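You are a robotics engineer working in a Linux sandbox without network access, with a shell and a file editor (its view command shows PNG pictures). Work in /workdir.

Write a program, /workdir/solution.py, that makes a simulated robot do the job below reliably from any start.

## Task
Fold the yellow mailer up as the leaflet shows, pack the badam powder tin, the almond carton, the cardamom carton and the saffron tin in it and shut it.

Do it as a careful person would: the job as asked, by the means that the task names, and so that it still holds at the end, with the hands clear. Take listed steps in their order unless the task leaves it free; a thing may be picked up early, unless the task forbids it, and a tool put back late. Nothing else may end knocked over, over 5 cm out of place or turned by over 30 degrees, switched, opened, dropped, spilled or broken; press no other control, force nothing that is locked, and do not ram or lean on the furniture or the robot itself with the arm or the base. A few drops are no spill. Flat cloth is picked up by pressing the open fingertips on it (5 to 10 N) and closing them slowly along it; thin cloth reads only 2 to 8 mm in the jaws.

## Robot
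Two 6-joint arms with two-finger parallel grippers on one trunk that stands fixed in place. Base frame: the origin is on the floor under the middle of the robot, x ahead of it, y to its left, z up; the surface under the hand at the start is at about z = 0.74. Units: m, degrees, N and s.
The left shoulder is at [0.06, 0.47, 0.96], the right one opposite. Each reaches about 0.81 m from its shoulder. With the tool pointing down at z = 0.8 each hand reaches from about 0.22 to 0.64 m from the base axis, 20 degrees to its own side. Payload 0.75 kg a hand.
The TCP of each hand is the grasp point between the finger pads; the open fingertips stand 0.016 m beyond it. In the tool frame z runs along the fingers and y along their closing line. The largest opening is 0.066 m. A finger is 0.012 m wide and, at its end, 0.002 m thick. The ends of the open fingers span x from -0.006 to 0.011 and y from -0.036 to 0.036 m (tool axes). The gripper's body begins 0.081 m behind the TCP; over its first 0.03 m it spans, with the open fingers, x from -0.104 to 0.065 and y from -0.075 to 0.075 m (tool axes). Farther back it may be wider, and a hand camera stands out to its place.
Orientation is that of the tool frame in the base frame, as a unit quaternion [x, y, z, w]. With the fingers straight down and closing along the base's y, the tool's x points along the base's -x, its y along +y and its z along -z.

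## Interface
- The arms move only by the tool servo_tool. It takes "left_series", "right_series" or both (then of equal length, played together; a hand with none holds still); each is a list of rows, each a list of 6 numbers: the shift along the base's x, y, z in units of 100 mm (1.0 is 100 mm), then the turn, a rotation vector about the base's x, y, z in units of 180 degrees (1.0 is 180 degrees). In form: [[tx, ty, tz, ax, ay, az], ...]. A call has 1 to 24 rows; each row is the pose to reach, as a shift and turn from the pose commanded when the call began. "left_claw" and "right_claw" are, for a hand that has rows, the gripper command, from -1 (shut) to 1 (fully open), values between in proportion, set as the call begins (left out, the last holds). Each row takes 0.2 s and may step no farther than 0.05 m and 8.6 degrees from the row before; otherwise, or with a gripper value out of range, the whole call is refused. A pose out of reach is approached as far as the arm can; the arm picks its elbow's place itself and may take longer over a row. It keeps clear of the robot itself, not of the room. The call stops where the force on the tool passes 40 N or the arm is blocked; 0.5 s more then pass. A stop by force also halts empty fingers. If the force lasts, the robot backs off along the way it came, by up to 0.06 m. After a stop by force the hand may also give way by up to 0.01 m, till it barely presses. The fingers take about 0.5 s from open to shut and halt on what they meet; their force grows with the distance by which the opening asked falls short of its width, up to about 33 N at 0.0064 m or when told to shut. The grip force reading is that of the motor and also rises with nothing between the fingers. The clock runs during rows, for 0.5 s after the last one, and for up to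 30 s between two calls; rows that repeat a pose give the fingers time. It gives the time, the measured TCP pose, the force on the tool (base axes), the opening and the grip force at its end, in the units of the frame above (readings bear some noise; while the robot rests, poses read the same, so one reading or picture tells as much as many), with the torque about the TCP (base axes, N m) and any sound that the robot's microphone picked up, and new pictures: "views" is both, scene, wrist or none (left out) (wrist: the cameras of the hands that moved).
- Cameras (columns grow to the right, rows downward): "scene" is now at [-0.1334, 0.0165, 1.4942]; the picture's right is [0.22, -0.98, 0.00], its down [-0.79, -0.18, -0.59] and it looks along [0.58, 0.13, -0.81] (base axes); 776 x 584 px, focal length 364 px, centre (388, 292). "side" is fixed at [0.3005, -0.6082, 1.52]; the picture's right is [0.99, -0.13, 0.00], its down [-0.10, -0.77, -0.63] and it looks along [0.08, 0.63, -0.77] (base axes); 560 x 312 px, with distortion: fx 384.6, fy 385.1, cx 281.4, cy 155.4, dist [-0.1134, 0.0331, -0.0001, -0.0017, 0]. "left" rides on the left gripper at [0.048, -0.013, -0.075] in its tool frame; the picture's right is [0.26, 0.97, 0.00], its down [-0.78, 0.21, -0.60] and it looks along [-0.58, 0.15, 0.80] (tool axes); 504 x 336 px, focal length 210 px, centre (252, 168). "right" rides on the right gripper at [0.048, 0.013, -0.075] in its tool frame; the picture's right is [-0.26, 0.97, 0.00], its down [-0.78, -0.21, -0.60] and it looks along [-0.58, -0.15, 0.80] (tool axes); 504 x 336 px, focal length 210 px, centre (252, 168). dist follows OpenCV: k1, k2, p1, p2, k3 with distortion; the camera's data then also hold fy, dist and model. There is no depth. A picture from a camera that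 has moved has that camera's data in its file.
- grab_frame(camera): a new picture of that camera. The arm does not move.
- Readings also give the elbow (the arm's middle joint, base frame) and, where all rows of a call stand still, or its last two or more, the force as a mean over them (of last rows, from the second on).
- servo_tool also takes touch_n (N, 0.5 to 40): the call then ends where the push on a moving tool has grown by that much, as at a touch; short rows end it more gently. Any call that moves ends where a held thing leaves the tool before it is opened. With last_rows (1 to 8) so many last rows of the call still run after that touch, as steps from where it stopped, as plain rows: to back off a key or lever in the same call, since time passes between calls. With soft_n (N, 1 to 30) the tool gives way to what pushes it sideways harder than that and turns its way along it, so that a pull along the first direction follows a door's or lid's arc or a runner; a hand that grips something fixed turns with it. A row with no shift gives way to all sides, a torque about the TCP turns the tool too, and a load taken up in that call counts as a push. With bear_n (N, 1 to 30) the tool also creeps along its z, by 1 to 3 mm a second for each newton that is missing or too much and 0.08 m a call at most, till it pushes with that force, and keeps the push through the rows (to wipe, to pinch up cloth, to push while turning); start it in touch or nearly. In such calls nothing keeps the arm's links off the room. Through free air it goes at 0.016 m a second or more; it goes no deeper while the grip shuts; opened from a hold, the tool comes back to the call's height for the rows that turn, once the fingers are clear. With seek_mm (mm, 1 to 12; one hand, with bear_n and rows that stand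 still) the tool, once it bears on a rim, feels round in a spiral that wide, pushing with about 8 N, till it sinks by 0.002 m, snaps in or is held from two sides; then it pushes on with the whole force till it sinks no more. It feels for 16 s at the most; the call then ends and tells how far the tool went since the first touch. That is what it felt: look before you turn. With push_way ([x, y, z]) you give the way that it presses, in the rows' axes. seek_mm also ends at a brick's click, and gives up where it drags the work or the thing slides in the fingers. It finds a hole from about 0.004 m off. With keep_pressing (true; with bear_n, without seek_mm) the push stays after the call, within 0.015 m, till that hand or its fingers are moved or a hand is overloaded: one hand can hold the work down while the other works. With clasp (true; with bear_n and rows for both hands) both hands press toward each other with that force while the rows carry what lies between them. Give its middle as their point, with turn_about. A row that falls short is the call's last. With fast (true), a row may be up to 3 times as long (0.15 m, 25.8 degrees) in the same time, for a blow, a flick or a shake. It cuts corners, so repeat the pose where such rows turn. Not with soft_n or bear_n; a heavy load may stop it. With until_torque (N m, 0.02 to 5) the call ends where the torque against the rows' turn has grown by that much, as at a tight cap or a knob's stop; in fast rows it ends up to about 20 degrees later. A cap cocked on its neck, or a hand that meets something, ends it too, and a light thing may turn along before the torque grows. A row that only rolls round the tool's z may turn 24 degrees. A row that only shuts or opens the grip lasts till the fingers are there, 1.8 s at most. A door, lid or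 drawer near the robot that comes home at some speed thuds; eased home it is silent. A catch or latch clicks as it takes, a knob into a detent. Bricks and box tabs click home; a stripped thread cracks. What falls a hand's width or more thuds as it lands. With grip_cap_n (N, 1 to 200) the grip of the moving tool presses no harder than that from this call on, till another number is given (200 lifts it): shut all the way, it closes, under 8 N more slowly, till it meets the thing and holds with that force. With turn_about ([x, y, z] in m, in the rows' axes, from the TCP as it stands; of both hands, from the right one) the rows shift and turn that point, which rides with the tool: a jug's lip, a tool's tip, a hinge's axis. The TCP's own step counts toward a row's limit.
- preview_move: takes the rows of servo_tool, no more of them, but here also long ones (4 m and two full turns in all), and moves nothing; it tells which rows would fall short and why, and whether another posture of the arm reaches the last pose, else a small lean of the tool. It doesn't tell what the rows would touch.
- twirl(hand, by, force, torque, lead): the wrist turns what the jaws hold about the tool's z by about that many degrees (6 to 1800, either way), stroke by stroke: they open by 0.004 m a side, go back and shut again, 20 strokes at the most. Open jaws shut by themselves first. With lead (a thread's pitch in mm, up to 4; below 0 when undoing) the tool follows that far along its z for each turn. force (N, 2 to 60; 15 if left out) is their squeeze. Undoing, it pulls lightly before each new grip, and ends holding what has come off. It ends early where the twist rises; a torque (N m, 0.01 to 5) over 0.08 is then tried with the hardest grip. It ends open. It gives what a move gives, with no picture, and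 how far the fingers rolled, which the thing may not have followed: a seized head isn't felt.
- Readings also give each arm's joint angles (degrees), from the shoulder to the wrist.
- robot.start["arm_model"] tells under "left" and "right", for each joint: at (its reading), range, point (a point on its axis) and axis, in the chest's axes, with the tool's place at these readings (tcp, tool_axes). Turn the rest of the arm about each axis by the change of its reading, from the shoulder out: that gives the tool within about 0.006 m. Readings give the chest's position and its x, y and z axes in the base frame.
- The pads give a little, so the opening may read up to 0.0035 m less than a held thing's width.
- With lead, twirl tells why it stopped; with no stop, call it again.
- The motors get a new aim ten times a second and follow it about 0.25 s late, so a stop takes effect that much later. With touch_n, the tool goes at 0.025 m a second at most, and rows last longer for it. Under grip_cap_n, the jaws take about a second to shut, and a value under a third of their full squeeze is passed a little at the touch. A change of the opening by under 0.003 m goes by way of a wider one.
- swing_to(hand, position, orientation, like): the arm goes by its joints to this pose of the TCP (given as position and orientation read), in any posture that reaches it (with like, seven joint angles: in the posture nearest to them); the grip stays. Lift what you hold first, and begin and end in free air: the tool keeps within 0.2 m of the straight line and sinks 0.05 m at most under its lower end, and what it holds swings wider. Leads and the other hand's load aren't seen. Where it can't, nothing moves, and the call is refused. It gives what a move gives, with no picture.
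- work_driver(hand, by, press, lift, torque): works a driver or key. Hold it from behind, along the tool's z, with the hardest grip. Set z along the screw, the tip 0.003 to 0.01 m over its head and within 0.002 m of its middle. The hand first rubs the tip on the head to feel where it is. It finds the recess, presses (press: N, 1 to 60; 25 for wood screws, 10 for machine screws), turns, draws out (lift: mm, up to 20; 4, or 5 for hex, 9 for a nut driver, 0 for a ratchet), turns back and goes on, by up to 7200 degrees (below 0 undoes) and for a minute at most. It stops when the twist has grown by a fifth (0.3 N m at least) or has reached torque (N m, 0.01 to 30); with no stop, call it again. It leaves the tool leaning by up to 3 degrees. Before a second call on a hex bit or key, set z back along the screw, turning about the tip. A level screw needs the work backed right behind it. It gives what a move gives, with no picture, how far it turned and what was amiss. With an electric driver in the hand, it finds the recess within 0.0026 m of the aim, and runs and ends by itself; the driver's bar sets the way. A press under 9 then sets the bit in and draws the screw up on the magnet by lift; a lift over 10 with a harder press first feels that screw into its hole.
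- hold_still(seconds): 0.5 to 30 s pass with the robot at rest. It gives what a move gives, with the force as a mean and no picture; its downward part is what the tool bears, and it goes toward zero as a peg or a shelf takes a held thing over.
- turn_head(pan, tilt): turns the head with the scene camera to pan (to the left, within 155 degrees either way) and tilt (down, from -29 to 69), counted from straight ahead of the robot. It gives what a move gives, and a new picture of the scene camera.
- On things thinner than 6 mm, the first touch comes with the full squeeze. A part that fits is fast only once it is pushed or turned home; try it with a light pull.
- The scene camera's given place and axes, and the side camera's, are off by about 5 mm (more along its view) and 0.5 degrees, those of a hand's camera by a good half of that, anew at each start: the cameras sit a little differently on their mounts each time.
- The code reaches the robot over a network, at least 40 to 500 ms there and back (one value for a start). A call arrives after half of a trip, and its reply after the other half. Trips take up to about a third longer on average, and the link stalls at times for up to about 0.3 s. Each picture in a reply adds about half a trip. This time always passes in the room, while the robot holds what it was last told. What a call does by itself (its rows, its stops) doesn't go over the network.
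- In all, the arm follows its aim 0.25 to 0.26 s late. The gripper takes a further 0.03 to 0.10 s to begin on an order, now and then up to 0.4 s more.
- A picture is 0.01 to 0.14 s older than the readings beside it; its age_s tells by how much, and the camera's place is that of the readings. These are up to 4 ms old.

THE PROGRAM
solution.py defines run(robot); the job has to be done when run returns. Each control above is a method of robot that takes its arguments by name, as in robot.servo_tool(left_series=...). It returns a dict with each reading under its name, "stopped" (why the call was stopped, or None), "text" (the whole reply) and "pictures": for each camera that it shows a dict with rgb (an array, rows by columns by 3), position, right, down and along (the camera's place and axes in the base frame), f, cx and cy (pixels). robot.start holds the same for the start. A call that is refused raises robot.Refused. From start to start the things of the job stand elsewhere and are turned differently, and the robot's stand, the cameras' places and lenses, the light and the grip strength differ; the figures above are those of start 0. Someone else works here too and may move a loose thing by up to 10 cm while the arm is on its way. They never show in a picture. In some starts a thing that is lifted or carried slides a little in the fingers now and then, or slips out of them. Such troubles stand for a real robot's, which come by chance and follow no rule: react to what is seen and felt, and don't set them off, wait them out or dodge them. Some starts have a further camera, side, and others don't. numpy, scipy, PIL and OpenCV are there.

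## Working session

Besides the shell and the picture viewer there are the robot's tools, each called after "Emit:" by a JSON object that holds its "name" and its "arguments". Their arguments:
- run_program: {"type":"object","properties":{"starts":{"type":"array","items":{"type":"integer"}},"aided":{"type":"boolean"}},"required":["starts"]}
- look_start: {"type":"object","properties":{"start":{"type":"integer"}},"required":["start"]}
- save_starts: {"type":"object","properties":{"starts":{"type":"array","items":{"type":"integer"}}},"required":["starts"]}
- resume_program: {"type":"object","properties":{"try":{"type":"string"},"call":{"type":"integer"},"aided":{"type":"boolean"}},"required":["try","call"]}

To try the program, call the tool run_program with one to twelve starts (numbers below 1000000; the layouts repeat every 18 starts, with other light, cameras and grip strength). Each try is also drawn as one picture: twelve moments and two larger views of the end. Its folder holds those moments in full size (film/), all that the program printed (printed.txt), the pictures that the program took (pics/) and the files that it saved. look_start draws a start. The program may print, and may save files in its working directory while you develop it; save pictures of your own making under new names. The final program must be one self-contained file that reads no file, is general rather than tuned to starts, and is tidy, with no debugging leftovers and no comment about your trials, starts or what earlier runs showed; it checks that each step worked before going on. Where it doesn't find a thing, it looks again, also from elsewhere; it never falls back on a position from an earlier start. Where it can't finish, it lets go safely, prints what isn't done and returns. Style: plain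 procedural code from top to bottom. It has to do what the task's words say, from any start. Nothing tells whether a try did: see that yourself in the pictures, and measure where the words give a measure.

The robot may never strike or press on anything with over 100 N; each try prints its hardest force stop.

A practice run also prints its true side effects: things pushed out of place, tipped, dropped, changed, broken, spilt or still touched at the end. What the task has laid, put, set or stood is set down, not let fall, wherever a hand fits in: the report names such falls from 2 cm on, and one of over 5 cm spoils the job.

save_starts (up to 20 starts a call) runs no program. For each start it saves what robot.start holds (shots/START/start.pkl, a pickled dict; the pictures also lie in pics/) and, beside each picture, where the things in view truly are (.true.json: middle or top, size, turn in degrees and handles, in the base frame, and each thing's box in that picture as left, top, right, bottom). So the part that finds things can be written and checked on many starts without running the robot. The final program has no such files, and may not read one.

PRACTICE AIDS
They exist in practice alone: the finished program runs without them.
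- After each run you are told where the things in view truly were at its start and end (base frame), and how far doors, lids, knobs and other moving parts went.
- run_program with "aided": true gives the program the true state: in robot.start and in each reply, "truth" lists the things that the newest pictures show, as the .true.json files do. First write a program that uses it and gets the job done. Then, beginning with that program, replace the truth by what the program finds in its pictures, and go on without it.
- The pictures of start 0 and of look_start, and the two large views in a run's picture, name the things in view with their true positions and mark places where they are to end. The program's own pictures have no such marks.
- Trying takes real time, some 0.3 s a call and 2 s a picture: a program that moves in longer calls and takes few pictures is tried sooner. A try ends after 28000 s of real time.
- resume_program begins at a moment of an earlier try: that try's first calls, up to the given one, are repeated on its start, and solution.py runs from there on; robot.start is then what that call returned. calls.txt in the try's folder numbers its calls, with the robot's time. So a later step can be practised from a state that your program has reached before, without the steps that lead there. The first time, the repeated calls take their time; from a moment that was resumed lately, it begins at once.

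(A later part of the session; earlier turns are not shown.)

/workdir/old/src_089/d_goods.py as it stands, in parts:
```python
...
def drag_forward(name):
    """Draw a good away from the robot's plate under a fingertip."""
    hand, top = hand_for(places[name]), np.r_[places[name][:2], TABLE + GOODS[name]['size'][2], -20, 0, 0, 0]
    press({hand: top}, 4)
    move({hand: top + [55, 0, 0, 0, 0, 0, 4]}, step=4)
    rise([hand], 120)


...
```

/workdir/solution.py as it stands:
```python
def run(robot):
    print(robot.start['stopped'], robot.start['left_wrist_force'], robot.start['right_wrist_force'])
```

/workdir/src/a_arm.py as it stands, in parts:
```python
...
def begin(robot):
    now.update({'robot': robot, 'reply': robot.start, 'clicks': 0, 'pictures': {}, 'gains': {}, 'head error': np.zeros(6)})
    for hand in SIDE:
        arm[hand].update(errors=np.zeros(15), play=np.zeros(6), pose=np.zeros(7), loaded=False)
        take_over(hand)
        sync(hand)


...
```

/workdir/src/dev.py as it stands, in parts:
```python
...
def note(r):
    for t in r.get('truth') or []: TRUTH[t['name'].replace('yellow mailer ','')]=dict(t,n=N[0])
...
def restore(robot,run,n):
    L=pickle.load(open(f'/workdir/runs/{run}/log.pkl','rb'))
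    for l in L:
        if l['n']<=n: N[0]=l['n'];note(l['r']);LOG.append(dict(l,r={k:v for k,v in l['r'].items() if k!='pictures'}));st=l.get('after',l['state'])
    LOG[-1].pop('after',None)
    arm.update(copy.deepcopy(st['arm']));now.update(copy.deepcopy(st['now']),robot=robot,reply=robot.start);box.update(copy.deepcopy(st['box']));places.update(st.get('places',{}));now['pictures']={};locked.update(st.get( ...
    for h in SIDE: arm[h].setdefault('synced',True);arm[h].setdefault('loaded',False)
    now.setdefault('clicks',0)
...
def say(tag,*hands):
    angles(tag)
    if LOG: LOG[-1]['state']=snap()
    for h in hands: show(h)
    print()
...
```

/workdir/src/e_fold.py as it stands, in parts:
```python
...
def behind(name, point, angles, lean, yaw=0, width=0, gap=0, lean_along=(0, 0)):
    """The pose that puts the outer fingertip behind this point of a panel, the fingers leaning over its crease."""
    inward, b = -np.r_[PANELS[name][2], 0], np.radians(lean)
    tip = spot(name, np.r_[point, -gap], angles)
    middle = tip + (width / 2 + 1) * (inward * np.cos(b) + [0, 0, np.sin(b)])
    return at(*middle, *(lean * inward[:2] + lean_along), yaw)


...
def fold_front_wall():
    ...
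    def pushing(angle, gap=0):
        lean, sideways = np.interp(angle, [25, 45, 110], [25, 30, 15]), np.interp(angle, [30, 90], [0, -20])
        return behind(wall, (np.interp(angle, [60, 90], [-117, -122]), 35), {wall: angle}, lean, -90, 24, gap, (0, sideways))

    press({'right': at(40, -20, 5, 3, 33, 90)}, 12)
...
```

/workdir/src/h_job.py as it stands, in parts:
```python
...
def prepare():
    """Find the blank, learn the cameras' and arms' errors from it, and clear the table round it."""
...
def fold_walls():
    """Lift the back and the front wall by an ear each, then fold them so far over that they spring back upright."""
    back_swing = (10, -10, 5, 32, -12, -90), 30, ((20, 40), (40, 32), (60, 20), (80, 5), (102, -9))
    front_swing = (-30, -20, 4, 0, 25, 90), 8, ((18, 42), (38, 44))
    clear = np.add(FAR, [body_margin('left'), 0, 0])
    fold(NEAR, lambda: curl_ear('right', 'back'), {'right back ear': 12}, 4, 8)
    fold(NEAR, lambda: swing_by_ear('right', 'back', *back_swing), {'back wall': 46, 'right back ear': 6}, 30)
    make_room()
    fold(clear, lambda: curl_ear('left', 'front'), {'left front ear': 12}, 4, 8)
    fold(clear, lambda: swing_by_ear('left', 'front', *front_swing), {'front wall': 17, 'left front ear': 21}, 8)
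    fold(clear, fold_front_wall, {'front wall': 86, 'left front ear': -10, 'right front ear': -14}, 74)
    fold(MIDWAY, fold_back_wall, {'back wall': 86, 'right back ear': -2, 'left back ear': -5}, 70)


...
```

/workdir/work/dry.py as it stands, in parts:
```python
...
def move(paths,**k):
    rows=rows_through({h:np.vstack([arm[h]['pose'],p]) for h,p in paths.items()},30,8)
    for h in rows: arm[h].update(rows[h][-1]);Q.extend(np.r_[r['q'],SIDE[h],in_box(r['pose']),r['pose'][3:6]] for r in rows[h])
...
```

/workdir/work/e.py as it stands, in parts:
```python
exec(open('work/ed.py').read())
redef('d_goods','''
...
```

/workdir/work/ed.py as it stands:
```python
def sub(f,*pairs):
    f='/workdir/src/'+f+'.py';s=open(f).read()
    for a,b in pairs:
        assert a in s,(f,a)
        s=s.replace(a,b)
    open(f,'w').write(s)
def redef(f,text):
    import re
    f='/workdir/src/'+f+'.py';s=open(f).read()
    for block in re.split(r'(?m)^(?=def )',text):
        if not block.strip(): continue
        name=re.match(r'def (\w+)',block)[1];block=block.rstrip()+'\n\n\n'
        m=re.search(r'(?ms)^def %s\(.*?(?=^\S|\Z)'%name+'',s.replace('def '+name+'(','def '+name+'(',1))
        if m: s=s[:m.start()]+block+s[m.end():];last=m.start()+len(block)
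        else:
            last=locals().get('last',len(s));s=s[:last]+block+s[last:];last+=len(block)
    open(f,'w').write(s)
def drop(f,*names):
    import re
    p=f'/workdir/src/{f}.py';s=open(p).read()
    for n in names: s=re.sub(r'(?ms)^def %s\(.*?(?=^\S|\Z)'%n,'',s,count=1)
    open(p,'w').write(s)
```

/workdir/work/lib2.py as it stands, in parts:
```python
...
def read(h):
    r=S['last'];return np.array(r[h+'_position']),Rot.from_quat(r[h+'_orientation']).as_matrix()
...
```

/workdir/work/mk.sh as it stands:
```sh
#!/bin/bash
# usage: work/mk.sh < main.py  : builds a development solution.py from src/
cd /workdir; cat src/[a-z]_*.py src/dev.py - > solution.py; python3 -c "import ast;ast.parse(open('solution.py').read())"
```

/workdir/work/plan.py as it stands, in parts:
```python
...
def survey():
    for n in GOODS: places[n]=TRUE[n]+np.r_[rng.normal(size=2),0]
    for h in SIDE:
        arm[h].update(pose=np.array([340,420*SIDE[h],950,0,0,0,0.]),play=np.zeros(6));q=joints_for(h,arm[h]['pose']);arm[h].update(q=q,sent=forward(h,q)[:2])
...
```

Emit:
{"name": "resume_program", "arguments": {"try": "088_start502", "call": 86}}

```text
start 502: the program ran to its end; ended at 248 s after 0 calls; force stops 1, the hardest at 40 N; side effects: gift box is still touched; gift box front is still touched; picture: runs/090_start502/film.png
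truly, at the start (base frame, m): yellow mailer middle [0.331, 0.026, 0.741], turned -68.0 degrees; badam powder tin middle [0.35, 0.29, 0.753], turned 107.0 degrees; yellow mailer inside top [0.335, 0.028, 0.743], turned -68.0 degrees; almond carton middle [0.537, 0.329, 0.75], turned -40.0 degrees; cardamom carton middle [0.512, -0.318, 0.749], turned -51.0 degrees; saffron tin middle [0.263, -0.301, 0.748], turned 75.0 degrees; yellow mailer left back ear middle [0.37, 0.188, 0.741], turned to 0.0 degrees (shut 90.0, open 0.0); yellow mailer left lid wing middle [0.467, 0.212, 0.741], turned to 0.0 degrees (shut 90.0, open 0.0); yellow mailer left outer wall middle [0.278, 0.156, 0.741], turned to 0.0 degrees (shut 90.0, open 0.0); yellow mailer left wall top middle [0.265, 0.189, 0.741], turned to 0.0 degrees (shut 90.0, open 0.0); yellow mailer back wall middle [0.422, 0.063, 0.741], turned to -0.0 degrees (shut 90.0, open 0.0); yellow mailer left inner wall middle [0.252, 0.22, 0.741], turned to 0.0 degrees (shut 90.0, open 0.0); yellow mailer lid middle [0.511, 0.099, 0.741], turned to -0.0 degrees (shut 90.0, open 0.0); yellow mailer right front ear middle [0.292, -0.135, 0.741], turned to -0.0 degrees (shut 90.0, open 0.0); yellow mailer right outer wall middle [0.383, -0.103, 0.741], turned to 0.0 degrees (shut 90.0, open 0.0); yellow mailer right wall top middle [0.396, -0.136, 0.741], turned to 0.0 degrees (shut 90.0, open 0.0)
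truly, at the end (base frame, m): yellow mailer middle [0.443, 0.001, 0.741], turned -90.0 degrees; badam powder tin middle [0.35, 0.29, 0.753], turned 107.0 degrees; yellow mailer inside top [0.447, 0.001, 0.743], turned -90.0 degrees; almond carton middle [0.537, 0.329, 0.75], turned -40.0 degrees; cardamom carton middle [0.512, -0.318, 0.749], turned -51.0 degrees; saffron tin middle [0.263, -0.301, 0.748], turned 75.0 degrees; yellow mailer front wall middle [0.393, 0.001, 0.768], turned to 122.4 degrees (shut 90.0, open 0.0); yellow mailer back wall middle [0.533, 0.001, 0.763], turned to 42.0 degrees (shut 90.0, open 0.0); yellow mailer left front ear middle [0.393, 0.136, 0.767], turned to 1.4 degrees (shut 90.0, open 0.0); yellow mailer right back ear middle [0.53, -0.134, 0.764], turned to 4.7 degrees (shut 90.0, open 0.0); yellow mailer right outer wall middle [0.443, -0.139, 0.742], turned to 0.4 degrees (shut 90.0, open 0.0); yellow mailer left outer wall middle [0.443, 0.141, 0.741], turned to 0.0 degrees (shut 90.0, open 0.0); yellow mailer right front ear middle [0.392, -0.134, 0.767], turned to -1.3 degrees (shut 90.0, open 0.0); yellow mailer lid middle [0.605, 0.001, 0.827], turned to -0.4 degrees (shut 90.0, open 0.0); yellow mailer right wall top middle [0.443, -0.174, 0.742], turned to 1.2 degrees (shut 90.0, open 0.0); yellow mailer left wall top middle [0.443, 0.176, 0.742], turned to 0.6 degrees (shut 90.0, open 0.0)
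truly, parts that move: yellow mailer left back ear turns from 90 (shut) to 0 (open) degrees: 0 at the start, 0 to 0.2 on the way, 0.1 at the end; yellow mailer left lid wing turns from 90 (shut) to 0 (open) degrees: 0 at the start, 0 to 0.1 on the way, 0.1 at the end; yellow mailer left outer wall turns from 90 (shut) to 0 (open) degrees: 0 at the start, -0.1 to 0.2 on the way, 0 at the end; yellow mailer left wall top turns from 90 (shut) to 0 (open) degrees: 0 at the start, 0 to 0.9 on the way, 0.6 at the end; yellow mailer back wall turns from 90 (shut) to 0 (open) degrees: -0 at the start, -0 to 100.8 on the way, 42 at the end; yellow mailer left inner wall turns from 90 (shut) to 0 (open) degrees: 0 at the start, 0 to 0 on the way, -0 at the end; yellow mailer lid turns from 90 (shut) to 0 (open) degrees: -0 at the start, -0.6 to -0 on the way, -0.4 at the end; yellow mailer right front ear turns from 90 (shut) to 0 (open) degrees: -0 at the start, -1.3 to -0 on the way, -1.3 at the end
stopped in row 21 (right hand): the force on the tool passed its limit at 40 N (the readings are from after the stop); the commanded pose is now the measured one [6.0, -7.1, -1.7] [-6.5, -3.9, 1.4]
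```

```bash
cd /workdir && cat > work/t.py <<'E'
exec(open('work/ed.py').read())
sub('e_fold',("""        return behind(wall, (np.interp(angle, [60, 90], [-117, -122]), 35), {wall: angle}, lean, -90, 24, gap, (0, sideways))
""","""        along = np.interp(angle, [60, 90, 105, 135], [-117, -122, -122, -115])
        return behind(wall, (along, 35), {wall: angle}, lean, -90, 24, gap, (0, sideways))
"""))
sub('h_job',("'right front ear': -14}, 74)","'right front ear': -14}, 74, 8)"))
E
python3 work/t.py; work/mk.sh <<'E'
def main(robot):
    global fold_back_wall
    note(robot.start);begin(robot);prepare()
    class Done(Exception): pass
    _fold=fold
    def f(place,action,*a):
        if action is fold_back_wall: raise Done()
        _fold(place,action,*a)
    globals()['fold']=f
    try: fold_walls()
    except Done: pass
    survey();name=min(('almond carton','cardamom carton'),key=lambda n:places[n][0]);a=places[name].copy()
    drag_forward(name);survey();print('DRAG',name,a,places[name],TRUTH[name]['tilt'])
E
```

```text
(no output)
```

Emit:
{"name": "run_program", "arguments": {"starts": [502,520,521,518,516,511], "aided": true}}

```text
start 502: the program ran to its end; ended at 371 s after 139 calls; force stops 1, the hardest at 40 N; side effects: none; picture: runs/091_start502/film.png
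truly, at the start (base frame, m): yellow mailer middle [0.331, 0.026, 0.741], turned -68.0 degrees; badam powder tin middle [0.35, 0.29, 0.753], turned 107.0 degrees; yellow mailer inside top [0.335, 0.028, 0.743], turned -68.0 degrees; almond carton middle [0.537, 0.329, 0.75], turned -40.0 degrees; cardamom carton middle [0.512, -0.318, 0.749], turned -51.0 degrees; saffron tin middle [0.263, -0.301, 0.748], turned 75.0 degrees; yellow mailer left back ear middle [0.37, 0.188, 0.741], turned to 0.0 degrees (shut 90.0, open 0.0); yellow mailer left lid wing middle [0.467, 0.212, 0.741], turned to 0.0 degrees (shut 90.0, open 0.0); yellow mailer left outer wall middle [0.278, 0.156, 0.741], turned to 0.0 degrees (shut 90.0, open 0.0); yellow mailer left wall top middle [0.265, 0.189, 0.741], turned to 0.0 degrees (shut 90.0, open 0.0); yellow mailer back wall middle [0.422, 0.063, 0.741], turned to -0.0 degrees (shut 90.0, open 0.0); yellow mailer left inner wall middle [0.252, 0.22, 0.741], turned to 0.0 degrees (shut 90.0, open 0.0); yellow mailer lid middle [0.511, 0.099, 0.741], turned to -0.0 degrees (shut 90.0, open 0.0); yellow mailer right front ear middle [0.292, -0.135, 0.741], turned to -0.0 degrees (shut 90.0, open 0.0); yellow mailer right outer wall middle [0.383, -0.103, 0.741], turned to 0.0 degrees (shut 90.0, open 0.0); yellow mailer right wall top middle [0.396, -0.136, 0.741], turned to 0.0 degrees (shut 90.0, open 0.0)
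truly, at the end (base frame, m): yellow mailer middle [0.444, 0.0, 0.741], turned -91.0 degrees; badam powder tin middle [0.35, 0.29, 0.753], turned 107.0 degrees; yellow mailer inside top [0.448, 0.0, 0.743], turned -91.0 degrees; almond carton middle [0.537, 0.329, 0.75], turned -40.0 degrees; cardamom carton middle [0.431, -0.31, 0.749], turned -54.0 degrees; saffron tin middle [0.263, -0.301, 0.748], turned 75.0 degrees; yellow mailer right inner wall middle [0.438, -0.209, 0.743], turned to -0.0 degrees (shut 90.0, open 0.0); yellow mailer right back ear middle [0.528, -0.137, 0.763], turned to 4.4 degrees (shut 90.0, open 0.0); yellow mailer right wall top middle [0.439, -0.175, 0.742], turned to 0.8 degrees (shut 90.0, open 0.0); yellow mailer right lid wing middle [0.605, -0.125, 0.826], turned to 0.1 degrees (shut 90.0, open 0.0); yellow mailer right outer wall middle [0.44, -0.14, 0.742], turned to 0.4 degrees (shut 90.0, open 0.0); yellow mailer right front ear middle [0.366, -0.132, 0.771], turned to -13.1 degrees (shut 90.0, open 0.0); purple t-shirt middle [0.403, -0.573, 0.77], its own corners (two of the hem, then the upper outer ends) [[0.396, -0.517, 0.745], [0.382, -0.543, 0.746], [0.419, -0.65, 0.745], [0.342, -0.495, 0.745]], the middle of its top edge [0.461, -0.535, 0.754], 25% lying open; yellow mailer back wall middle [0.534, -0.002, 0.762], turned to 41.3 degrees (shut 90.0, open 0.0); yellow mailer lid middle [0.607, -0.004, 0.825], turned to -0.8 degrees (shut 90.0, open 0.0); washing basket middle [0.39, -0.58, 0.762], turned -90.0 degrees
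truly, parts that move: yellow mailer left back ear turns from 90 (shut) to 0 (open) degrees: 0 at the start, 0 to 0.1 on the way, 0.1 at the end; yellow mailer left lid wing turns from 90 (shut) to 0 (open) degrees: 0 at the start, 0 to 0.1 on the way, 0.1 at the end; yellow mailer left outer wall turns from 90 (shut) to 0 (open) degrees: 0 at the start, -2.4 to 0.2 on the way, 0 at the end; yellow mailer left wall top turns from 90 (shut) to 0 (open) degrees: 0 at the start, 0 to 1.2 on the way, 1.1 at the end; yellow mailer back wall turns from 90 (shut) to 0 (open) degrees: -0 at the start, -0 to 100.5 on the way, 41.3 at the end; yellow mailer left inner wall turns from 90 (shut) to 0 (open) degrees: 0 at the start, 0 to 0.6 on the way, 0.5 at the end; yellow mailer lid turns from 90 (shut) to 0 (open) degrees: -0 at the start, -0.8 to -0 on the way, -0.8 at the end; yellow mailer right front ear turns from 90 (shut) to 0 (open) degrees: -0 at the start, -28.1 to -0 on the way, -13.1 at the end

start 520: the program ran to its end; ended at 293 s after 98 calls; force stops 0; side effects: none; picture: runs/091_start520/film.png
truly, at the start (base frame, m): yellow mailer middle [0.331, 0.026, 0.741], turned -68.0 degrees; badam powder tin middle [0.35, 0.29, 0.753], turned 107.0 degrees; yellow mailer inside top [0.335, 0.028, 0.743], turned -68.0 degrees; almond carton middle [0.537, 0.329, 0.75], turned -40.0 degrees; cardamom carton middle [0.512, -0.318, 0.749], turned -51.0 degrees; saffron tin middle [0.263, -0.301, 0.748], turned 75.0 degrees; yellow mailer left outer wall middle [0.278, 0.156, 0.741], turned to 0.0 degrees (shut 90.0, open 0.0); yellow mailer left back ear middle [0.37, 0.188, 0.741], turned to 0.0 degrees (shut 90.0, open 0.0);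 yellow mailer left wall top middle [0.265, 0.189, 0.741], turned to 0.0 degrees (shut 90.0, open 0.0); yellow mailer right inner wall middle [0.409, -0.168, 0.741], turned to 0.0 degrees (shut 90.0, open 0.0); yellow mailer right wall top middle [0.396, -0.136, 0.741], turned to 0.0 degrees (shut 90.0, open 0.0); yellow mailer back wall middle [0.422, 0.063, 0.741], turned to -0.0 degrees (shut 90.0, open 0.0); yellow mailer left inner wall middle [0.252, 0.22, 0.741], turned to 0.0 degrees (shut 90.0, open 0.0); yellow mailer right outer wall middle [0.383, -0.103, 0.741], turned to 0.0 degrees (shut 90.0, open 0.0); yellow mailer right front ear middle [0.292, -0.135, 0.741], turned to -0.0 degrees (shut 90.0, open 0.0); yellow mailer left front ear middle [0.191, 0.115, 0.741], turned to -0.0 degrees (shut 90.0, open 0.0)
truly, at the end (base frame, m): yellow mailer middle [0.442, 0.004, 0.741], turned -91.0 degrees; badam powder tin middle [0.35, 0.29, 0.753], turned 107.0 degrees; yellow mailer inside top [0.446, 0.004, 0.743], turned -91.0 degrees; almond carton middle [0.537, 0.329, 0.75], turned -40.0 degrees; cardamom carton middle [0.565, -0.315, 0.749], turned -51.0 degrees; saffron tin middle [0.263, -0.301, 0.748], turned 75.0 degrees; purple t-shirt middle [0.403, -0.573, 0.77], its own corners (two of the hem, then the upper outer ends) [[0.396, -0.517, 0.745], [0.382, -0.543, 0.746], [0.419, -0.65, 0.745], [0.342, -0.495, 0.745]], the middle of its top edge [0.461, -0.535, 0.754], 25% lying open; washing basket middle [0.39, -0.58, 0.762], turned -90.0 degrees; yellow mailer right inner wall middle [0.437, -0.205, 0.743], turned to -0.0 degrees (shut 90.0, open 0.0); yellow mailer left inner wall middle [0.448, 0.213, 0.742], turned to -0.0 degrees (shut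 90.0, open 0.0); yellow mailer left front ear middle [0.375, 0.14, 0.771], turned to -2.5 degrees (shut 90.0, open 0.0); yellow mailer left wall top middle [0.447, 0.179, 0.742], turned to 0.2 degrees (shut 90.0, open 0.0); yellow mailer right wall top middle [0.438, -0.171, 0.742], turned to 0.9 degrees (shut 90.0, open 0.0); yellow mailer right front ear middle [0.368, -0.129, 0.771], turned to -3.2 degrees (shut 90.0, open 0.0); yellow mailer left outer wall middle [0.446, 0.144, 0.742], turned to 0.0 degrees (shut 90.0, open 0.0); yellow mailer right outer wall middle [0.439, -0.136, 0.742], turned to 0.4 degrees (shut 90.0, open 0.0)
truly, parts that move: yellow mailer left outer wall turns from 90 (shut) to 0 (open) degrees: 0 at the start, 0 to 0.1 on the way, 0 at the end; yellow mailer left back ear turns from 90 (shut) to 0 (open) degrees: 0 at the start, 0 to 0.2 on the way, 0.1 at the end; yellow mailer left wall top turns from 90 (shut) to 0 (open) degrees: 0 at the start, 0 to 1 on the way, 0.2 at the end; yellow mailer right inner wall turns from 90 (shut) to 0 (open) degrees: 0 at the start, 0 to 0 on the way, -0 at the end; yellow mailer right wall top turns from 90 (shut) to 0 (open) degrees: 0 at the start, 0 to 1 on the way, 0.9 at the end; yellow mailer back wall turns from 90 (shut) to 0 (open) degrees: -0 at the start, -0 to 100.9 on the way, 42.2 at the end; yellow mailer left inner wall turns from 90 (shut) to 0 (open) degrees: 0 at the start, 0 to 0 on the way, -0 at the end; yellow mailer right outer wall turns from 90 (shut) to 0 (open) degrees: 0 at the start, 0 to 0.4 on the way, 0.4 at the end

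start 521: the program ran to its end; ended at 288 s after 98 calls; force stops 0; side effects: none; picture: runs/091_start521/film.png
truly, at the start (base frame, m): yellow mailer middle [0.321, -0.003, 0.741], turned -98.0 degrees; badam powder tin middle [0.38, 0.342, 0.753], turned 95.0 degrees; yellow mailer inside top [0.325, -0.004, 0.743], turned -98.0 degrees; almond carton middle [0.574, 0.343, 0.75], turned 0.0 degrees; cardamom carton middle [0.383, -0.333, 0.749], turned 102.0 degrees; saffron tin middle [0.276, -0.314, 0.748], turned -88.0 degrees; yellow mailer right outer wall middle [0.301, -0.142, 0.741], turned to 0.0 degrees (shut 90.0, open 0.0); yellow mailer right wall top middle [0.296, -0.176, 0.741], turned to 0.0 degrees (shut 90.0, open 0.0); yellow mailer right inner wall middle [0.291, -0.21, 0.741], turned to 0.0 degrees (shut 90.0, open 0.0); yellow mailer right back ear middle [0.397, -0.151, 0.741], turned to 0.0 degrees (shut 90.0, open 0.0); yellow mailer left outer wall middle [0.341, 0.135, 0.741], turned to 0.0 degrees (shut 90.0, open 0.0); yellow mailer left wall top middle [0.346, 0.17, 0.741], turned to 0.0 degrees (shut 90.0, open 0.0); yellow mailer right front ear middle [0.206, -0.123, 0.741], turned to -0.0 degrees (shut 90.0, open 0.0); yellow mailer left inner wall middle [0.351, 0.204, 0.741], turned to 0.0 degrees (shut 90.0, open 0.0); yellow mailer left back ear middle [0.436, 0.116, 0.741], turned to 0.0 degrees (shut 90.0, open 0.0); yellow mailer left front ear middle [0.245, 0.144, 0.741], turned to -0.0 degrees (shut 90.0, open 0.0)
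truly, at the end (base frame, m): yellow mailer middle [0.451, -0.003, 0.742], turned -91.0 degrees; badam powder tin middle [0.38, 0.342, 0.753], turned 95.0 degrees; yellow mailer inside top [0.455, -0.003, 0.743], turned -91.0 degrees; almond carton middle [0.574, 0.343, 0.75], turned 0.0 degrees; cardamom carton middle [0.435, -0.331, 0.749], turned 102.0 degrees; saffron tin middle [0.276, -0.314, 0.748], turned -88.0 degrees; purple t-shirt middle [0.403, -0.573, 0.77], its own corners (two of the hem, then the upper outer ends) [[0.396, -0.517, 0.745], [0.382, -0.543, 0.746], [0.419, -0.65, 0.745], [0.343, -0.495, 0.745]], the middle of its top edge [0.461, -0.535, 0.754], 25% lying open; washing basket middle [0.39, -0.58, 0.762], turned -90.0 degrees; yellow mailer right inner wall middle [0.446, -0.212, 0.743], turned to -0.0 degrees (shut 90.0, open 0.0); yellow mailer left inner wall middle [0.456, 0.206, 0.742], turned to -0.0 degrees (shut 90.0, open 0.0); yellow mailer left front ear middle [0.384, 0.134, 0.771], turned to -2.5 degrees (shut 90.0, open 0.0); yellow mailer right wall top middle [0.447, -0.178, 0.742], turned to 1.0 degrees (shut 90.0, open 0.0); yellow mailer left wall top middle [0.455, 0.172, 0.742], turned to 0.5 degrees (shut 90.0, open 0.0); yellow mailer right front ear middle [0.376, -0.136, 0.771], turned to -5.1 degrees (shut 90.0, open 0.0); yellow mailer right outer wall middle [0.448, -0.143, 0.742], turned to 0.4 degrees (shut 90.0, open 0.0); yellow mailer left outer wall middle [0.455, 0.137, 0.742], turned to 0.0 degrees (shut 90.0, open 0.0)
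truly, parts that move: yellow mailer right outer wall turns from 90 (shut) to 0 (open) degrees: 0 at the start, -0.1 to 0.5 on the way, 0.4 at the end; yellow mailer right wall top turns from 90 (shut) to 0 (open) degrees: 0 at the start, 0 to 1 on the way, 1 at the end; yellow mailer right inner wall turns from 90 (shut) to 0 (open) degrees: 0 at the start, 0 to 0 on the way, -0 at the end; yellow mailer right back ear turns from 90 (shut) to 0 (open) degrees: 0 at the start, -8.3 to 40.4 on the way, 3.8 at the end; yellow mailer left outer wall turns from 90 (shut) to 0 (open) degrees: 0 at the start, 0 to 0 on the way, 0 at the end; yellow mailer left wall top turns from 90 (shut) to 0 (open) degrees: 0 at the start, 0 to 0.5 on the way, 0.5 at the end; yellow mailer right front ear turns from 90 (shut) to 0 (open) degrees: -0 at the start, -17.2 to -0 on the way, -5.1 at the end; yellow mailer left inner wall turns from 90 (shut) to 0 (open) degrees: 0 at the start, 0 to 0 on the way, -0 at the end

start 518: the program ran to its end; ended at 338 s after 124 calls; force stops 0; side effects: none; picture: runs/091_start518/film.png
truly, at the start (base frame, m): yellow mailer middle [0.339, 0.005, 0.741], turned -64.0 degrees; badam powder tin middle [0.575, 0.305, 0.753], turned -108.0 degrees; yellow mailer inside top [0.343, 0.007, 0.743], turned -64.0 degrees; almond carton middle [0.371, 0.324, 0.75], turned -172.0 degrees; cardamom carton middle [0.521, -0.273, 0.749], turned 70.0 degrees; saffron tin middle [0.432, -0.308, 0.748], turned -47.0 degrees; yellow mailer left outer wall middle [0.277, 0.131, 0.741], turned to 0.0 degrees (shut 90.0, open 0.0); yellow mailer left back ear middle [0.366, 0.169, 0.741], turned to 0.0 degrees (shut 90.0,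 open 0.0); yellow mailer left wall top middle [0.261, 0.162, 0.741], turned to 0.0 degrees (shut 90.0, open 0.0); yellow mailer left inner wall middle [0.246, 0.193, 0.741], turned to 0.0 degrees (shut 90.0, open 0.0); yellow mailer right front ear middle [0.312, -0.158, 0.741], turned to -0.0 degrees (shut 90.0, open 0.0); yellow mailer front wall middle [0.251, -0.038, 0.741], turned to 0.0 degrees (shut 90.0, open 0.0); yellow mailer back wall middle [0.427, 0.049, 0.741], turned to -0.0 degrees (shut 90.0, open 0.0); yellow mailer left front ear middle [0.193, 0.083, 0.741], turned to -0.0 degrees (shut 90.0, open 0.0); yellow mailer left lid wing middle [0.461, 0.2, 0.741], turned to 0.0 degrees (shut 90.0, open 0.0); yellow mailer right outer wall middle [0.401, -0.12, 0.741], turned to 0.0 degrees (shut 90.0, open 0.0)
truly, at the end (base frame, m): yellow mailer middle [0.442, -0.001, 0.741], turned -91.0 degrees; badam powder tin middle [0.575, 0.305, 0.753], turned -108.0 degrees; yellow mailer inside top [0.446, -0.001, 0.743], turned -91.0 degrees; almond carton middle [0.424, 0.323, 0.75], turned -172.0 degrees; cardamom carton middle [0.526, -0.28, 0.749], turned 0.0 degrees; saffron tin middle [0.431, -0.327, 0.748], turned -47.0 degrees; purple t-shirt middle [0.403, -0.573, 0.77], its own corners (two of the hem, then the upper outer ends) [[0.396, -0.517, 0.745], [0.382, -0.543, 0.746], [0.419, -0.65, 0.745], [0.343, -0.495, 0.745]], the middle of its top edge [0.461, -0.535, 0.754], 25% lying open; washing basket middle [0.39, -0.58, 0.762], turned -90.0 degrees; yellow mailer right inner wall middle [0.438, -0.21, 0.743], turned to -0.0 degrees (shut 90.0, open 0.0); yellow mailer left inner wall middle [0.446, 0.208, 0.742], turned to -0.0 degrees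 (shut 90.0, open 0.0); yellow mailer right wall top middle [0.439, -0.176, 0.742], turned to 1.2 degrees (shut 90.0, open 0.0); yellow mailer left front ear middle [0.375, 0.135, 0.772], turned to -3.3 degrees (shut 90.0, open 0.0); yellow mailer right front ear middle [0.366, -0.134, 0.771], turned to -10.3 degrees (shut 90.0, open 0.0); yellow mailer left wall top middle [0.446, 0.174, 0.742], turned to 0.1 degrees (shut 90.0, open 0.0); yellow mailer right outer wall middle [0.44, -0.141, 0.742], turned to 0.4 degrees (shut 90.0, open 0.0); yellow mailer left outer wall middle [0.445, 0.139, 0.741], turned to -0.0 degrees (shut 90.0, open 0.0)
truly, parts that move: yellow mailer left outer wall turns from 90 (shut) to 0 (open) degrees: 0 at the start, 0 to 0.1 on the way, -0 at the end; yellow mailer left back ear turns from 90 (shut) to 0 (open) degrees: 0 at the start, 0 to 0.1 on the way, 0.1 at the end; yellow mailer left wall top turns from 90 (shut) to 0 (open) degrees: 0 at the start, 0 to 0.7 on the way, 0.1 at the end; yellow mailer left inner wall turns from 90 (shut) to 0 (open) degrees: 0 at the start, 0 to 0 on the way, -0 at the end; yellow mailer right front ear turns from 90 (shut) to 0 (open) degrees: -0 at the start, -23.9 to 0.1 on the way, -10.3 at the end; yellow mailer front wall turns from 90 (shut) to 0 (open) degrees: 0 at the start, 0 to 145.1 on the way, 86 at the end; yellow mailer back wall turns from 90 (shut) to 0 (open) degrees: -0 at the start, -0 to 101 on the way, 41.7 at the end; yellow mailer left front ear turns from 90 (shut) to 0 (open) degrees: -0 at the start, -24.4 to 43.7 on the way, -3.3 at the end

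start 516: the program ran to its end; ended at 277 s after 92 calls; force stops 0; side effects: none; picture: runs/091_start516/film.png
truly, at the start (base frame, m): yellow mailer middle [0.319, 0.048, 0.741], turned -99.0 degrees; badam powder tin middle [0.33, 0.346, 0.753], turned -143.0 degrees; yellow mailer inside top [0.323, 0.047, 0.743], turned -99.0 degrees; almond carton middle [0.553, 0.246, 0.75], turned 149.0 degrees; cardamom carton middle [0.538, -0.277, 0.749], turned 51.0 degrees; saffron tin middle [0.346, -0.323, 0.748], turned -17.0 degrees; yellow mailer right wall top middle [0.291, -0.125, 0.741], turned to 0.0 degrees (shut 90.0, open 0.0); yellow mailer right outer wall middle [0.297, -0.09, 0.741], turned to 0.0 degrees (shut 90.0, open 0.0); yellow mailer right inner wall middle [0.285, -0.159, 0.741], turned to 0.0 degrees (shut 90.0, open 0.0); yellow mailer right back ear middle [0.393, -0.101, 0.741], turned to 0.0 degrees (shut 90.0, open 0.0); yellow mailer right front ear middle [0.202, -0.069, 0.741], turned to -0.0 degrees (shut 90.0, open 0.0); yellow mailer right lid wing middle [0.493, -0.103, 0.741], turned to 0.0 degrees (shut 90.0, open 0.0); yellow mailer back wall middle [0.416, 0.032, 0.741], turned to -0.0 degrees (shut 90.0, open 0.0); yellow mailer left outer wall middle [0.342, 0.186, 0.741], turned to 0.0 degrees (shut 90.0, open 0.0); yellow mailer left wall top middle [0.348, 0.22, 0.741], turned to 0.0 degrees (shut 90.0, open 0.0); yellow mailer left front ear middle [0.246, 0.197, 0.741], turned to -0.0 degrees (shut 90.0, open 0.0)
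truly, at the end (base frame, m): yellow mailer middle [0.436, -0.005, 0.742], turned -92.0 degrees; badam powder tin middle [0.33, 0.346, 0.753], turned -143.0 degrees; yellow mailer inside top [0.44, -0.005, 0.743], turned -92.0 degrees; almond carton middle [0.553, 0.246, 0.75], turned 149.0 degrees; cardamom carton middle [0.538, -0.277, 0.749], turned 51.0 degrees; saffron tin middle [0.346, -0.323, 0.748], turned -17.0 degrees; purple t-shirt middle [0.403, -0.573, 0.77], its own corners (two of the hem, then the upper outer ends) [[0.396, -0.517, 0.745], [0.382, -0.543, 0.746], [0.419, -0.65, 0.745], [0.342, -0.495, 0.745]], the middle of its top edge [0.461, -0.535, 0.754], 25% lying open; washing basket middle [0.39, -0.58, 0.762], turned -90.0 degrees; yellow mailer right inner wall middle [0.428, -0.214, 0.743], turned to -0.0 degrees (shut 90.0, open 0.0); yellow mailer left inner wall middle [0.443, 0.204, 0.742], turned to -0.0 degrees (shut 90.0, open 0.0); yellow mailer right wall top middle [0.429, -0.179, 0.742], turned to 1.2 degrees (shut 90.0, open 0.0); yellow mailer left front ear middle [0.37, 0.133, 0.772], turned to -2.5 degrees (shut 90.0, open 0.0); yellow mailer left wall top middle [0.442, 0.17, 0.742], turned to 0.2 degrees (shut 90.0, open 0.0); yellow mailer right front ear middle [0.357, -0.136, 0.771], turned to -8.6 degrees (shut 90.0, open 0.0); yellow mailer right outer wall middle [0.431, -0.145, 0.742], turned to 0.4 degrees (shut 90.0, open 0.0); yellow mailer left outer wall middle [0.441, 0.135, 0.742], turned to 0.0 degrees (shut 90.0, open 0.0)
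truly, parts that move: yellow mailer right wall top turns from 90 (shut) to 0 (open) degrees: 0 at the start, 0 to 1.2 on the way, 1.2 at the end; yellow mailer right outer wall turns from 90 (shut) to 0 (open) degrees: 0 at the start, 0 to 0.4 on the way, 0.4 at the end; yellow mailer right inner wall turns from 90 (shut) to 0 (open) degrees: 0 at the start, 0 to 0 on the way, -0 at the end; yellow mailer right back ear turns from 90 (shut) to 0 (open) degrees: 0 at the start, -8 to 41.5 on the way, 4.9 at the end; yellow mailer right front ear turns from 90 (shut) to 0 (open) degrees: -0 at the start, -21.2 to -0 on the way, -8.6 at the end; yellow mailer right lid wing turns from 90 (shut) to 0 (open) degrees: 0 at the start, 0 to 0.1 on the way, 0.1 at the end; yellow mailer back wall turns from 90 (shut) to 0 (open) degrees: -0 at the start, -0 to 100.5 on the way, 41.5 at the end; yellow mailer left outer wall turns from 90 (shut) to 0 (open) degrees: 0 at the start, 0 to 0 on the way, 0 at the end

start 511: the program ran to its end; ended at 383 s after 140 calls; force stops 1, the hardest at 40 N; side effects: none; picture: runs/091_start511/film.png
truly, at the start (base frame, m): yellow mailer middle [0.313, -0.042, 0.741], turned -104.0 degrees; badam powder tin middle [0.368, 0.327, 0.753], turned 16.0 degrees; yellow mailer inside top [0.317, -0.043, 0.743], turned -104.0 degrees; almond carton middle [0.535, 0.247, 0.75], turned -34.0 degrees; cardamom carton middle [0.494, -0.319, 0.749], turned -54.0 degrees; saffron tin middle [0.28, -0.326, 0.748], turned 71.0 degrees; yellow mailer right outer wall middle [0.279, -0.177, 0.741], turned to 0.0 degrees (shut 90.0, open 0.0); yellow mailer right back ear middle [0.375, -0.196, 0.741], turned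 to 0.0 degrees (shut 90.0, open 0.0); yellow mailer right wall top middle [0.271, -0.211, 0.741], turned to 0.0 degrees (shut 90.0, open 0.0); yellow mailer left wall top middle [0.355, 0.128, 0.741], turned to 0.0 degrees (shut 90.0, open 0.0); yellow mailer left outer wall middle [0.347, 0.094, 0.741], turned to 0.0 degrees (shut 90.0, open 0.0); yellow mailer left inner wall middle [0.363, 0.161, 0.741], turned to 0.0 degrees (shut 90.0, open 0.0); yellow mailer back wall middle [0.408, -0.065, 0.741], turned to -0.0 degrees (shut 90.0, open 0.0); yellow mailer left front ear middle [0.252, 0.113, 0.741], turned to -0.0 degrees (shut 90.0, open 0.0); yellow mailer right inner wall middle [0.263, -0.245, 0.741], turned to 0.0 degrees (shut 90.0, open 0.0); yellow mailer right front ear middle [0.187, -0.149, 0.741], turned to -0.0 degrees (shut 90.0, open 0.0)
truly, at the end (base frame, m): yellow mailer middle [0.444, -0.001, 0.741], turned -92.0 degrees; badam powder tin middle [0.368, 0.327, 0.753], turned 16.0 degrees; yellow mailer inside top [0.448, -0.001, 0.743], turned -92.0 degrees; almond carton middle [0.551, 0.27, 0.75], turned -45.0 degrees; cardamom carton middle [0.547, -0.316, 0.749], turned -54.0 degrees; saffron tin middle [0.28, -0.326, 0.748], turned 71.0 degrees; purple t-shirt middle [0.403, -0.573, 0.77], its own corners (two of the hem, then the upper outer ends) [[0.396, -0.517, 0.745], [0.382, -0.543, 0.746], [0.419, -0.65, 0.745], [0.343, -0.495, 0.745]], the middle of its top edge [0.461, -0.535, 0.754], 25% lying open; washing basket middle [0.39, -0.58, 0.762], turned -90.0 degrees; yellow mailer right inner wall middle [0.438, -0.21, 0.743], turned to -0.0 degrees (shut 90.0, open 0.0); yellow mailer left inner wall middle [0.45, 0.208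, 0.742], turned to -0.0 degrees (shut 90.0, open 0.0); yellow mailer right wall top middle [0.439, -0.176, 0.742], turned to 0.8 degrees (shut 90.0, open 0.0); yellow mailer right front ear middle [0.364, -0.132, 0.771], turned to -17.2 degrees (shut 90.0, open 0.0); yellow mailer left front ear middle [0.374, 0.135, 0.772], turned to -13.5 degrees (shut 90.0, open 0.0); yellow mailer left wall top middle [0.449, 0.174, 0.742], turned to 1.0 degrees (shut 90.0, open 0.0); yellow mailer right outer wall middle [0.44, -0.141, 0.742], turned to 0.5 degrees (shut 90.0, open 0.0); yellow mailer left outer wall middle [0.448, 0.139, 0.742], turned to 0.0 degrees (shut 90.0, open 0.0)
truly, parts that move: yellow mailer right outer wall turns from 90 (shut) to 0 (open) degrees: 0 at the start, 0 to 0.5 on the way, 0.5 at the end; yellow mailer right back ear turns from 90 (shut) to 0 (open) degrees: 0 at the start, -7.7 to 41.2 on the way, 4.5 at the end; yellow mailer right wall top turns from 90 (shut) to 0 (open) degrees: 0 at the start, 0 to 1.1 on the way, 0.8 at the end; yellow mailer left wall top turns from 90 (shut) to 0 (open) degrees: 0 at the start, 0 to 1 on the way, 1 at the end; yellow mailer left outer wall turns from 90 (shut) to 0 (open) degrees: 0 at the start, -1.5 to 0.1 on the way, 0 at the end; yellow mailer left inner wall turns from 90 (shut) to 0 (open) degrees: 0 at the start, 0 to 0 on the way, -0 at the end; yellow mailer back wall turns from 90 (shut) to 0 (open) degrees: -0 at the start, -0 to 101.3 on the way, 42.3 at the end; yellow mailer left front ear turns from 90 (shut) to 0 (open) degrees: -0 at the start, -35.5 to 43.9 on the way, -13.5 at the end
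```

```bash
cd /workdir; for d in runs/091_*; do echo == ${d: -3}; grep -E "under|90 fw|over fw|front fw|STOP|stopped|DRAG|ERR|LOOK.*fw" $d/out.txt | cut -c1-125; done
```

```text
== 502
80 LOOK q0.89 e[-0.7  0.2 -0.3] ; fw:17 lfe:22 
84 under fw:15 | l off -3 2 -1 F17 w24.2 
85 90 fw:79 | l off -8 -1 -7 F17 w24.6 
86 STOP stopped in row 20 (left hand): the force on the tool passed its limit at 40 N (the reading
86 stopped in row 20 (left hand): the force on the tool passed its limit  fw:68 lfe:17 x:475 y:-5 z:2 yaw:-4 tilt:2 
96 LOOK q0.80 e[ 0.4 -0.3 -0.1] ; fw:56 tilt:0 
128 under fw:64 | l off -1 -1 -1 F18 w23.7 
129 90 fw:103 low:-2 y:1 | l off -10 -1 -6 F8 w22.3 
130 over fw:143 lfe:-18 low:0 rfe:-17 x:444 | l off -3 -4 8 F27 w24.6 
133 front fw:87 lfe:-7 rfe:-13 
ERR the right hand cannot reach [ 561. -316.  860.  -20.    0.    0.    0.]
== 511
92 LOOK q0.91 e[-0.3 -0.3  0.1] ; fw:18 lfe:22 
96 under  | l off -3 1 -1 F16 w24.0 
97 90 fw:80 | l off -8 -2 -7 F16 w24.6 
98 STOP stopped in row 21 (right hand): the force on the tool passed its limit at 40 N (the readin
98 stopped in row 21 (right hand): the force on the tool passed its limit fw:104 lfe:6 x:456 
108 LOOK q0.90 e[-0.2 -0.1  0. ] ; fw:63 lfe:10 x:467 y:-2 yaw:-3 
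126 under  | l off -2 0 -1 F17 w24.0 
127 90 fw:107 | l off -7 -1 -5 F9 w23.1 
128 over fw:145 lfe:-21 rfe:-20 | l off -4 -3 8 F28 w25.1 
131 front fw:88 lfe:-14 rfe:-17 
DRAG cardamom carton [ 488. -318.  124.] [ 542. -316.  128.] 0
== 516
80 LOOK q0.95 e[-0.7  0.5  0.2] ; fw:17 lfe:22 
84 under  | l off -3 -1 0 F19 w24.9 
85 90 fw:80 | l off -8 -1 -8 F12 w25.5 
86 over fw:140 lfe:-10 rfe:-10 x:435 | l off -8 -8 7 F27 w25.9 
89 front fw:85 lfe:-2 
ERR the right hand cannot reach [ 553. -270.  835.  -20.    0.    0.    0.]
== 518
106 LOOK q0.92 e[-0.5  0.2 -0.2] ; fw:17 lfe:22 
110 under fw:13 | l off -3 -1 -1 F17 w24.2 
111 90 fw:80 | l off -7 -2 -7 F18 w24.6 
112 over fw:141 lfe:-12 rfe:-11 x:443 | l off -9 -9 5 F27 w24.8 
115 front fw:86 lfe:-3 
DRAG almond carton [368. 322.   8.] [422. 320.   8.] 0
== 520
80 LOOK q0.89 e[-0.3  0.2 -0.1] ; fw:17 lfe:22 
84 under fw:14 y:3 | l off -2 0 -1 F16 w24.0 
85 90 fw:79 | l off -8 -1 -7 F17 w24.6 
86 over fw:138 lfe:-4 rfe:-5 x:442 yaw:-1 | l off -11 -9 5 F25 w24.9 
89 front fw:84 lfe:-2 rfe:-3 
DRAG cardamom carton [ 506. -316.  128.] [ 558. -314.  128.] 0
== 521
80 LOOK q0.93 e[-0.3  0.5 -0.3] ; fw:17 lfe:22 
84 under  | l off -3 -1 0 F16 w24.0 
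85 90 fw:75 | l off -11 0 -9 F12 w24.8 
86 over fw:139 lfe:-6 rfe:-7 x:451 | l off -10 -8 6 F25 w24.8 
89 front fw:84 lfe:-2 
DRAG cardamom carton [ 372. -326.  104.] [ 422. -324.  104.] 0
```

```bash
cd /workdir && cp old/src_089/e_fold.py src/e_fold.py && cat > work/fw.py <<'E'
def main(robot):
    restore(robot,RUN,CALL)
    wall='front wall'
    def pushing(angle, gap=0):
        lean, sideways = np.interp(angle, [25, 45, 110], [25, 30, 15]), np.interp(angle, [30, 90], [0, -20])
        return behind(wall, (np.interp(angle, [60, 90], [-117, -122]), 35), {wall: angle}, lean, -90, 24, gap, (0, sideways))
    for a in (100,108,116,124,132,140,147,154):
        move({'left':pushing(a)},step=1.2,views='wrist');say(a,'left','right')
E
(echo "RUN,CALL='091_start502',85"; cat work/fw.py) | work/mk.sh
```

```text
(no output)
```

Emit:
{"name": "resume_program", "arguments": {"try": "091_start502", "call": 85, "aided": true}}

```text
start 502: the program ran to its end; ended at 259 s after 8 calls; force stops 0; side effects: gift box is still touched; gift box front is still touched; picture: runs/092_start502/film.png
truly, at the start (base frame, m): yellow mailer middle [0.331, 0.026, 0.741], turned -68.0 degrees; badam powder tin middle [0.35, 0.29, 0.753], turned 107.0 degrees; yellow mailer inside top [0.335, 0.028, 0.743], turned -68.0 degrees; almond carton middle [0.537, 0.329, 0.75], turned -40.0 degrees; cardamom carton middle [0.512, -0.318, 0.749], turned -51.0 degrees; saffron tin middle [0.263, -0.301, 0.748], turned 75.0 degrees; yellow mailer left back ear middle [0.37, 0.188, 0.741], turned to 0.0 degrees (shut 90.0, open 0.0); yellow mailer left lid wing middle [0.467, 0.212, 0.741], turned to 0.0 degrees (shut 90.0, open 0.0); yellow mailer left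 outer wall middle [0.278, 0.156, 0.741], turned to 0.0 degrees (shut 90.0, open 0.0); yellow mailer left wall top middle [0.265, 0.189, 0.741], turned to 0.0 degrees (shut 90.0, open 0.0); yellow mailer back wall middle [0.422, 0.063, 0.741], turned to -0.0 degrees (shut 90.0, open 0.0); yellow mailer left inner wall middle [0.252, 0.22, 0.741], turned to 0.0 degrees (shut 90.0, open 0.0); yellow mailer lid middle [0.511, 0.099, 0.741], turned to -0.0 degrees (shut 90.0, open 0.0); yellow mailer right front ear middle [0.292, -0.135, 0.741], turned to -0.0 degrees (shut 90.0, open 0.0); yellow mailer right outer wall middle [0.383, -0.103, 0.741], turned to 0.0 degrees (shut 90.0, open 0.0); yellow mailer right wall top middle [0.396, -0.136, 0.741], turned to 0.0 degrees (shut 90.0, open 0.0)
truly, at the end (base frame, m): yellow mailer middle [0.442, 0.001, 0.741], turned -91.0 degrees; badam powder tin middle [0.35, 0.29, 0.753], turned 107.0 degrees; yellow mailer inside top [0.446, 0.001, 0.743], turned -91.0 degrees; almond carton middle [0.537, 0.329, 0.75], turned -40.0 degrees; cardamom carton middle [0.512, -0.318, 0.749], turned -51.0 degrees; saffron tin middle [0.263, -0.301, 0.748], turned 75.0 degrees; yellow mailer front wall middle [0.402, 0.001, 0.759], turned to 146.4 degrees (shut 90.0, open 0.0); yellow mailer back wall middle [0.533, 0.0, 0.762], turned to 41.3 degrees (shut 90.0, open 0.0); yellow mailer left front ear middle [0.395, 0.133, 0.769], turned to -26.8 degrees (shut 90.0, open 0.0); yellow mailer left outer wall middle [0.444, 0.141, 0.741], turned to 0.0 degrees (shut 90.0, open 0.0); yellow mailer right back ear middle [0.529, -0.135, 0.763], turned to 4.5 degrees (shut 90.0, open 0.0); yellow mailer right outer wall middle [0.441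, -0.139, 0.742], turned to 0.6 degrees (shut 90.0, open 0.0); yellow mailer right front ear middle [0.393, -0.13, 0.769], turned to -26.1 degrees (shut 90.0, open 0.0); yellow mailer lid middle [0.605, -0.001, 0.826], turned to -0.5 degrees (shut 90.0, open 0.0); yellow mailer left wall top middle [0.444, 0.176, 0.742], turned to 0.5 degrees (shut 90.0, open 0.0); yellow mailer left back ear middle [0.533, 0.135, 0.762], turned to 0.1 degrees (shut 90.0, open 0.0)
truly, parts that move: yellow mailer left back ear turns from 90 (shut) to 0 (open) degrees: 0 at the start, 0 to 0.1 on the way, 0.1 at the end; yellow mailer left lid wing turns from 90 (shut) to 0 (open) degrees: 0 at the start, 0 to 0.1 on the way, 0.1 at the end; yellow mailer left outer wall turns from 90 (shut) to 0 (open) degrees: 0 at the start, -6.5 to 0.2 on the way, 0 at the end; yellow mailer left wall top turns from 90 (shut) to 0 (open) degrees: 0 at the start, 0 to 5.2 on the way, 0.5 at the end; yellow mailer back wall turns from 90 (shut) to 0 (open) degrees: -0 at the start, -0 to 100.5 on the way, 41.3 at the end; yellow mailer left inner wall turns from 90 (shut) to 0 (open) degrees: 0 at the start, 0 to 0 on the way, -0 at the end; yellow mailer lid turns from 90 (shut) to 0 (open) degrees: -0 at the start, -0.7 to -0 on the way, -0.5 at the end; yellow mailer right front ear turns from 90 (shut) to 0 (open) degrees: -0 at the start, -26.1 to -0 on the way, -26.1 at the end
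```

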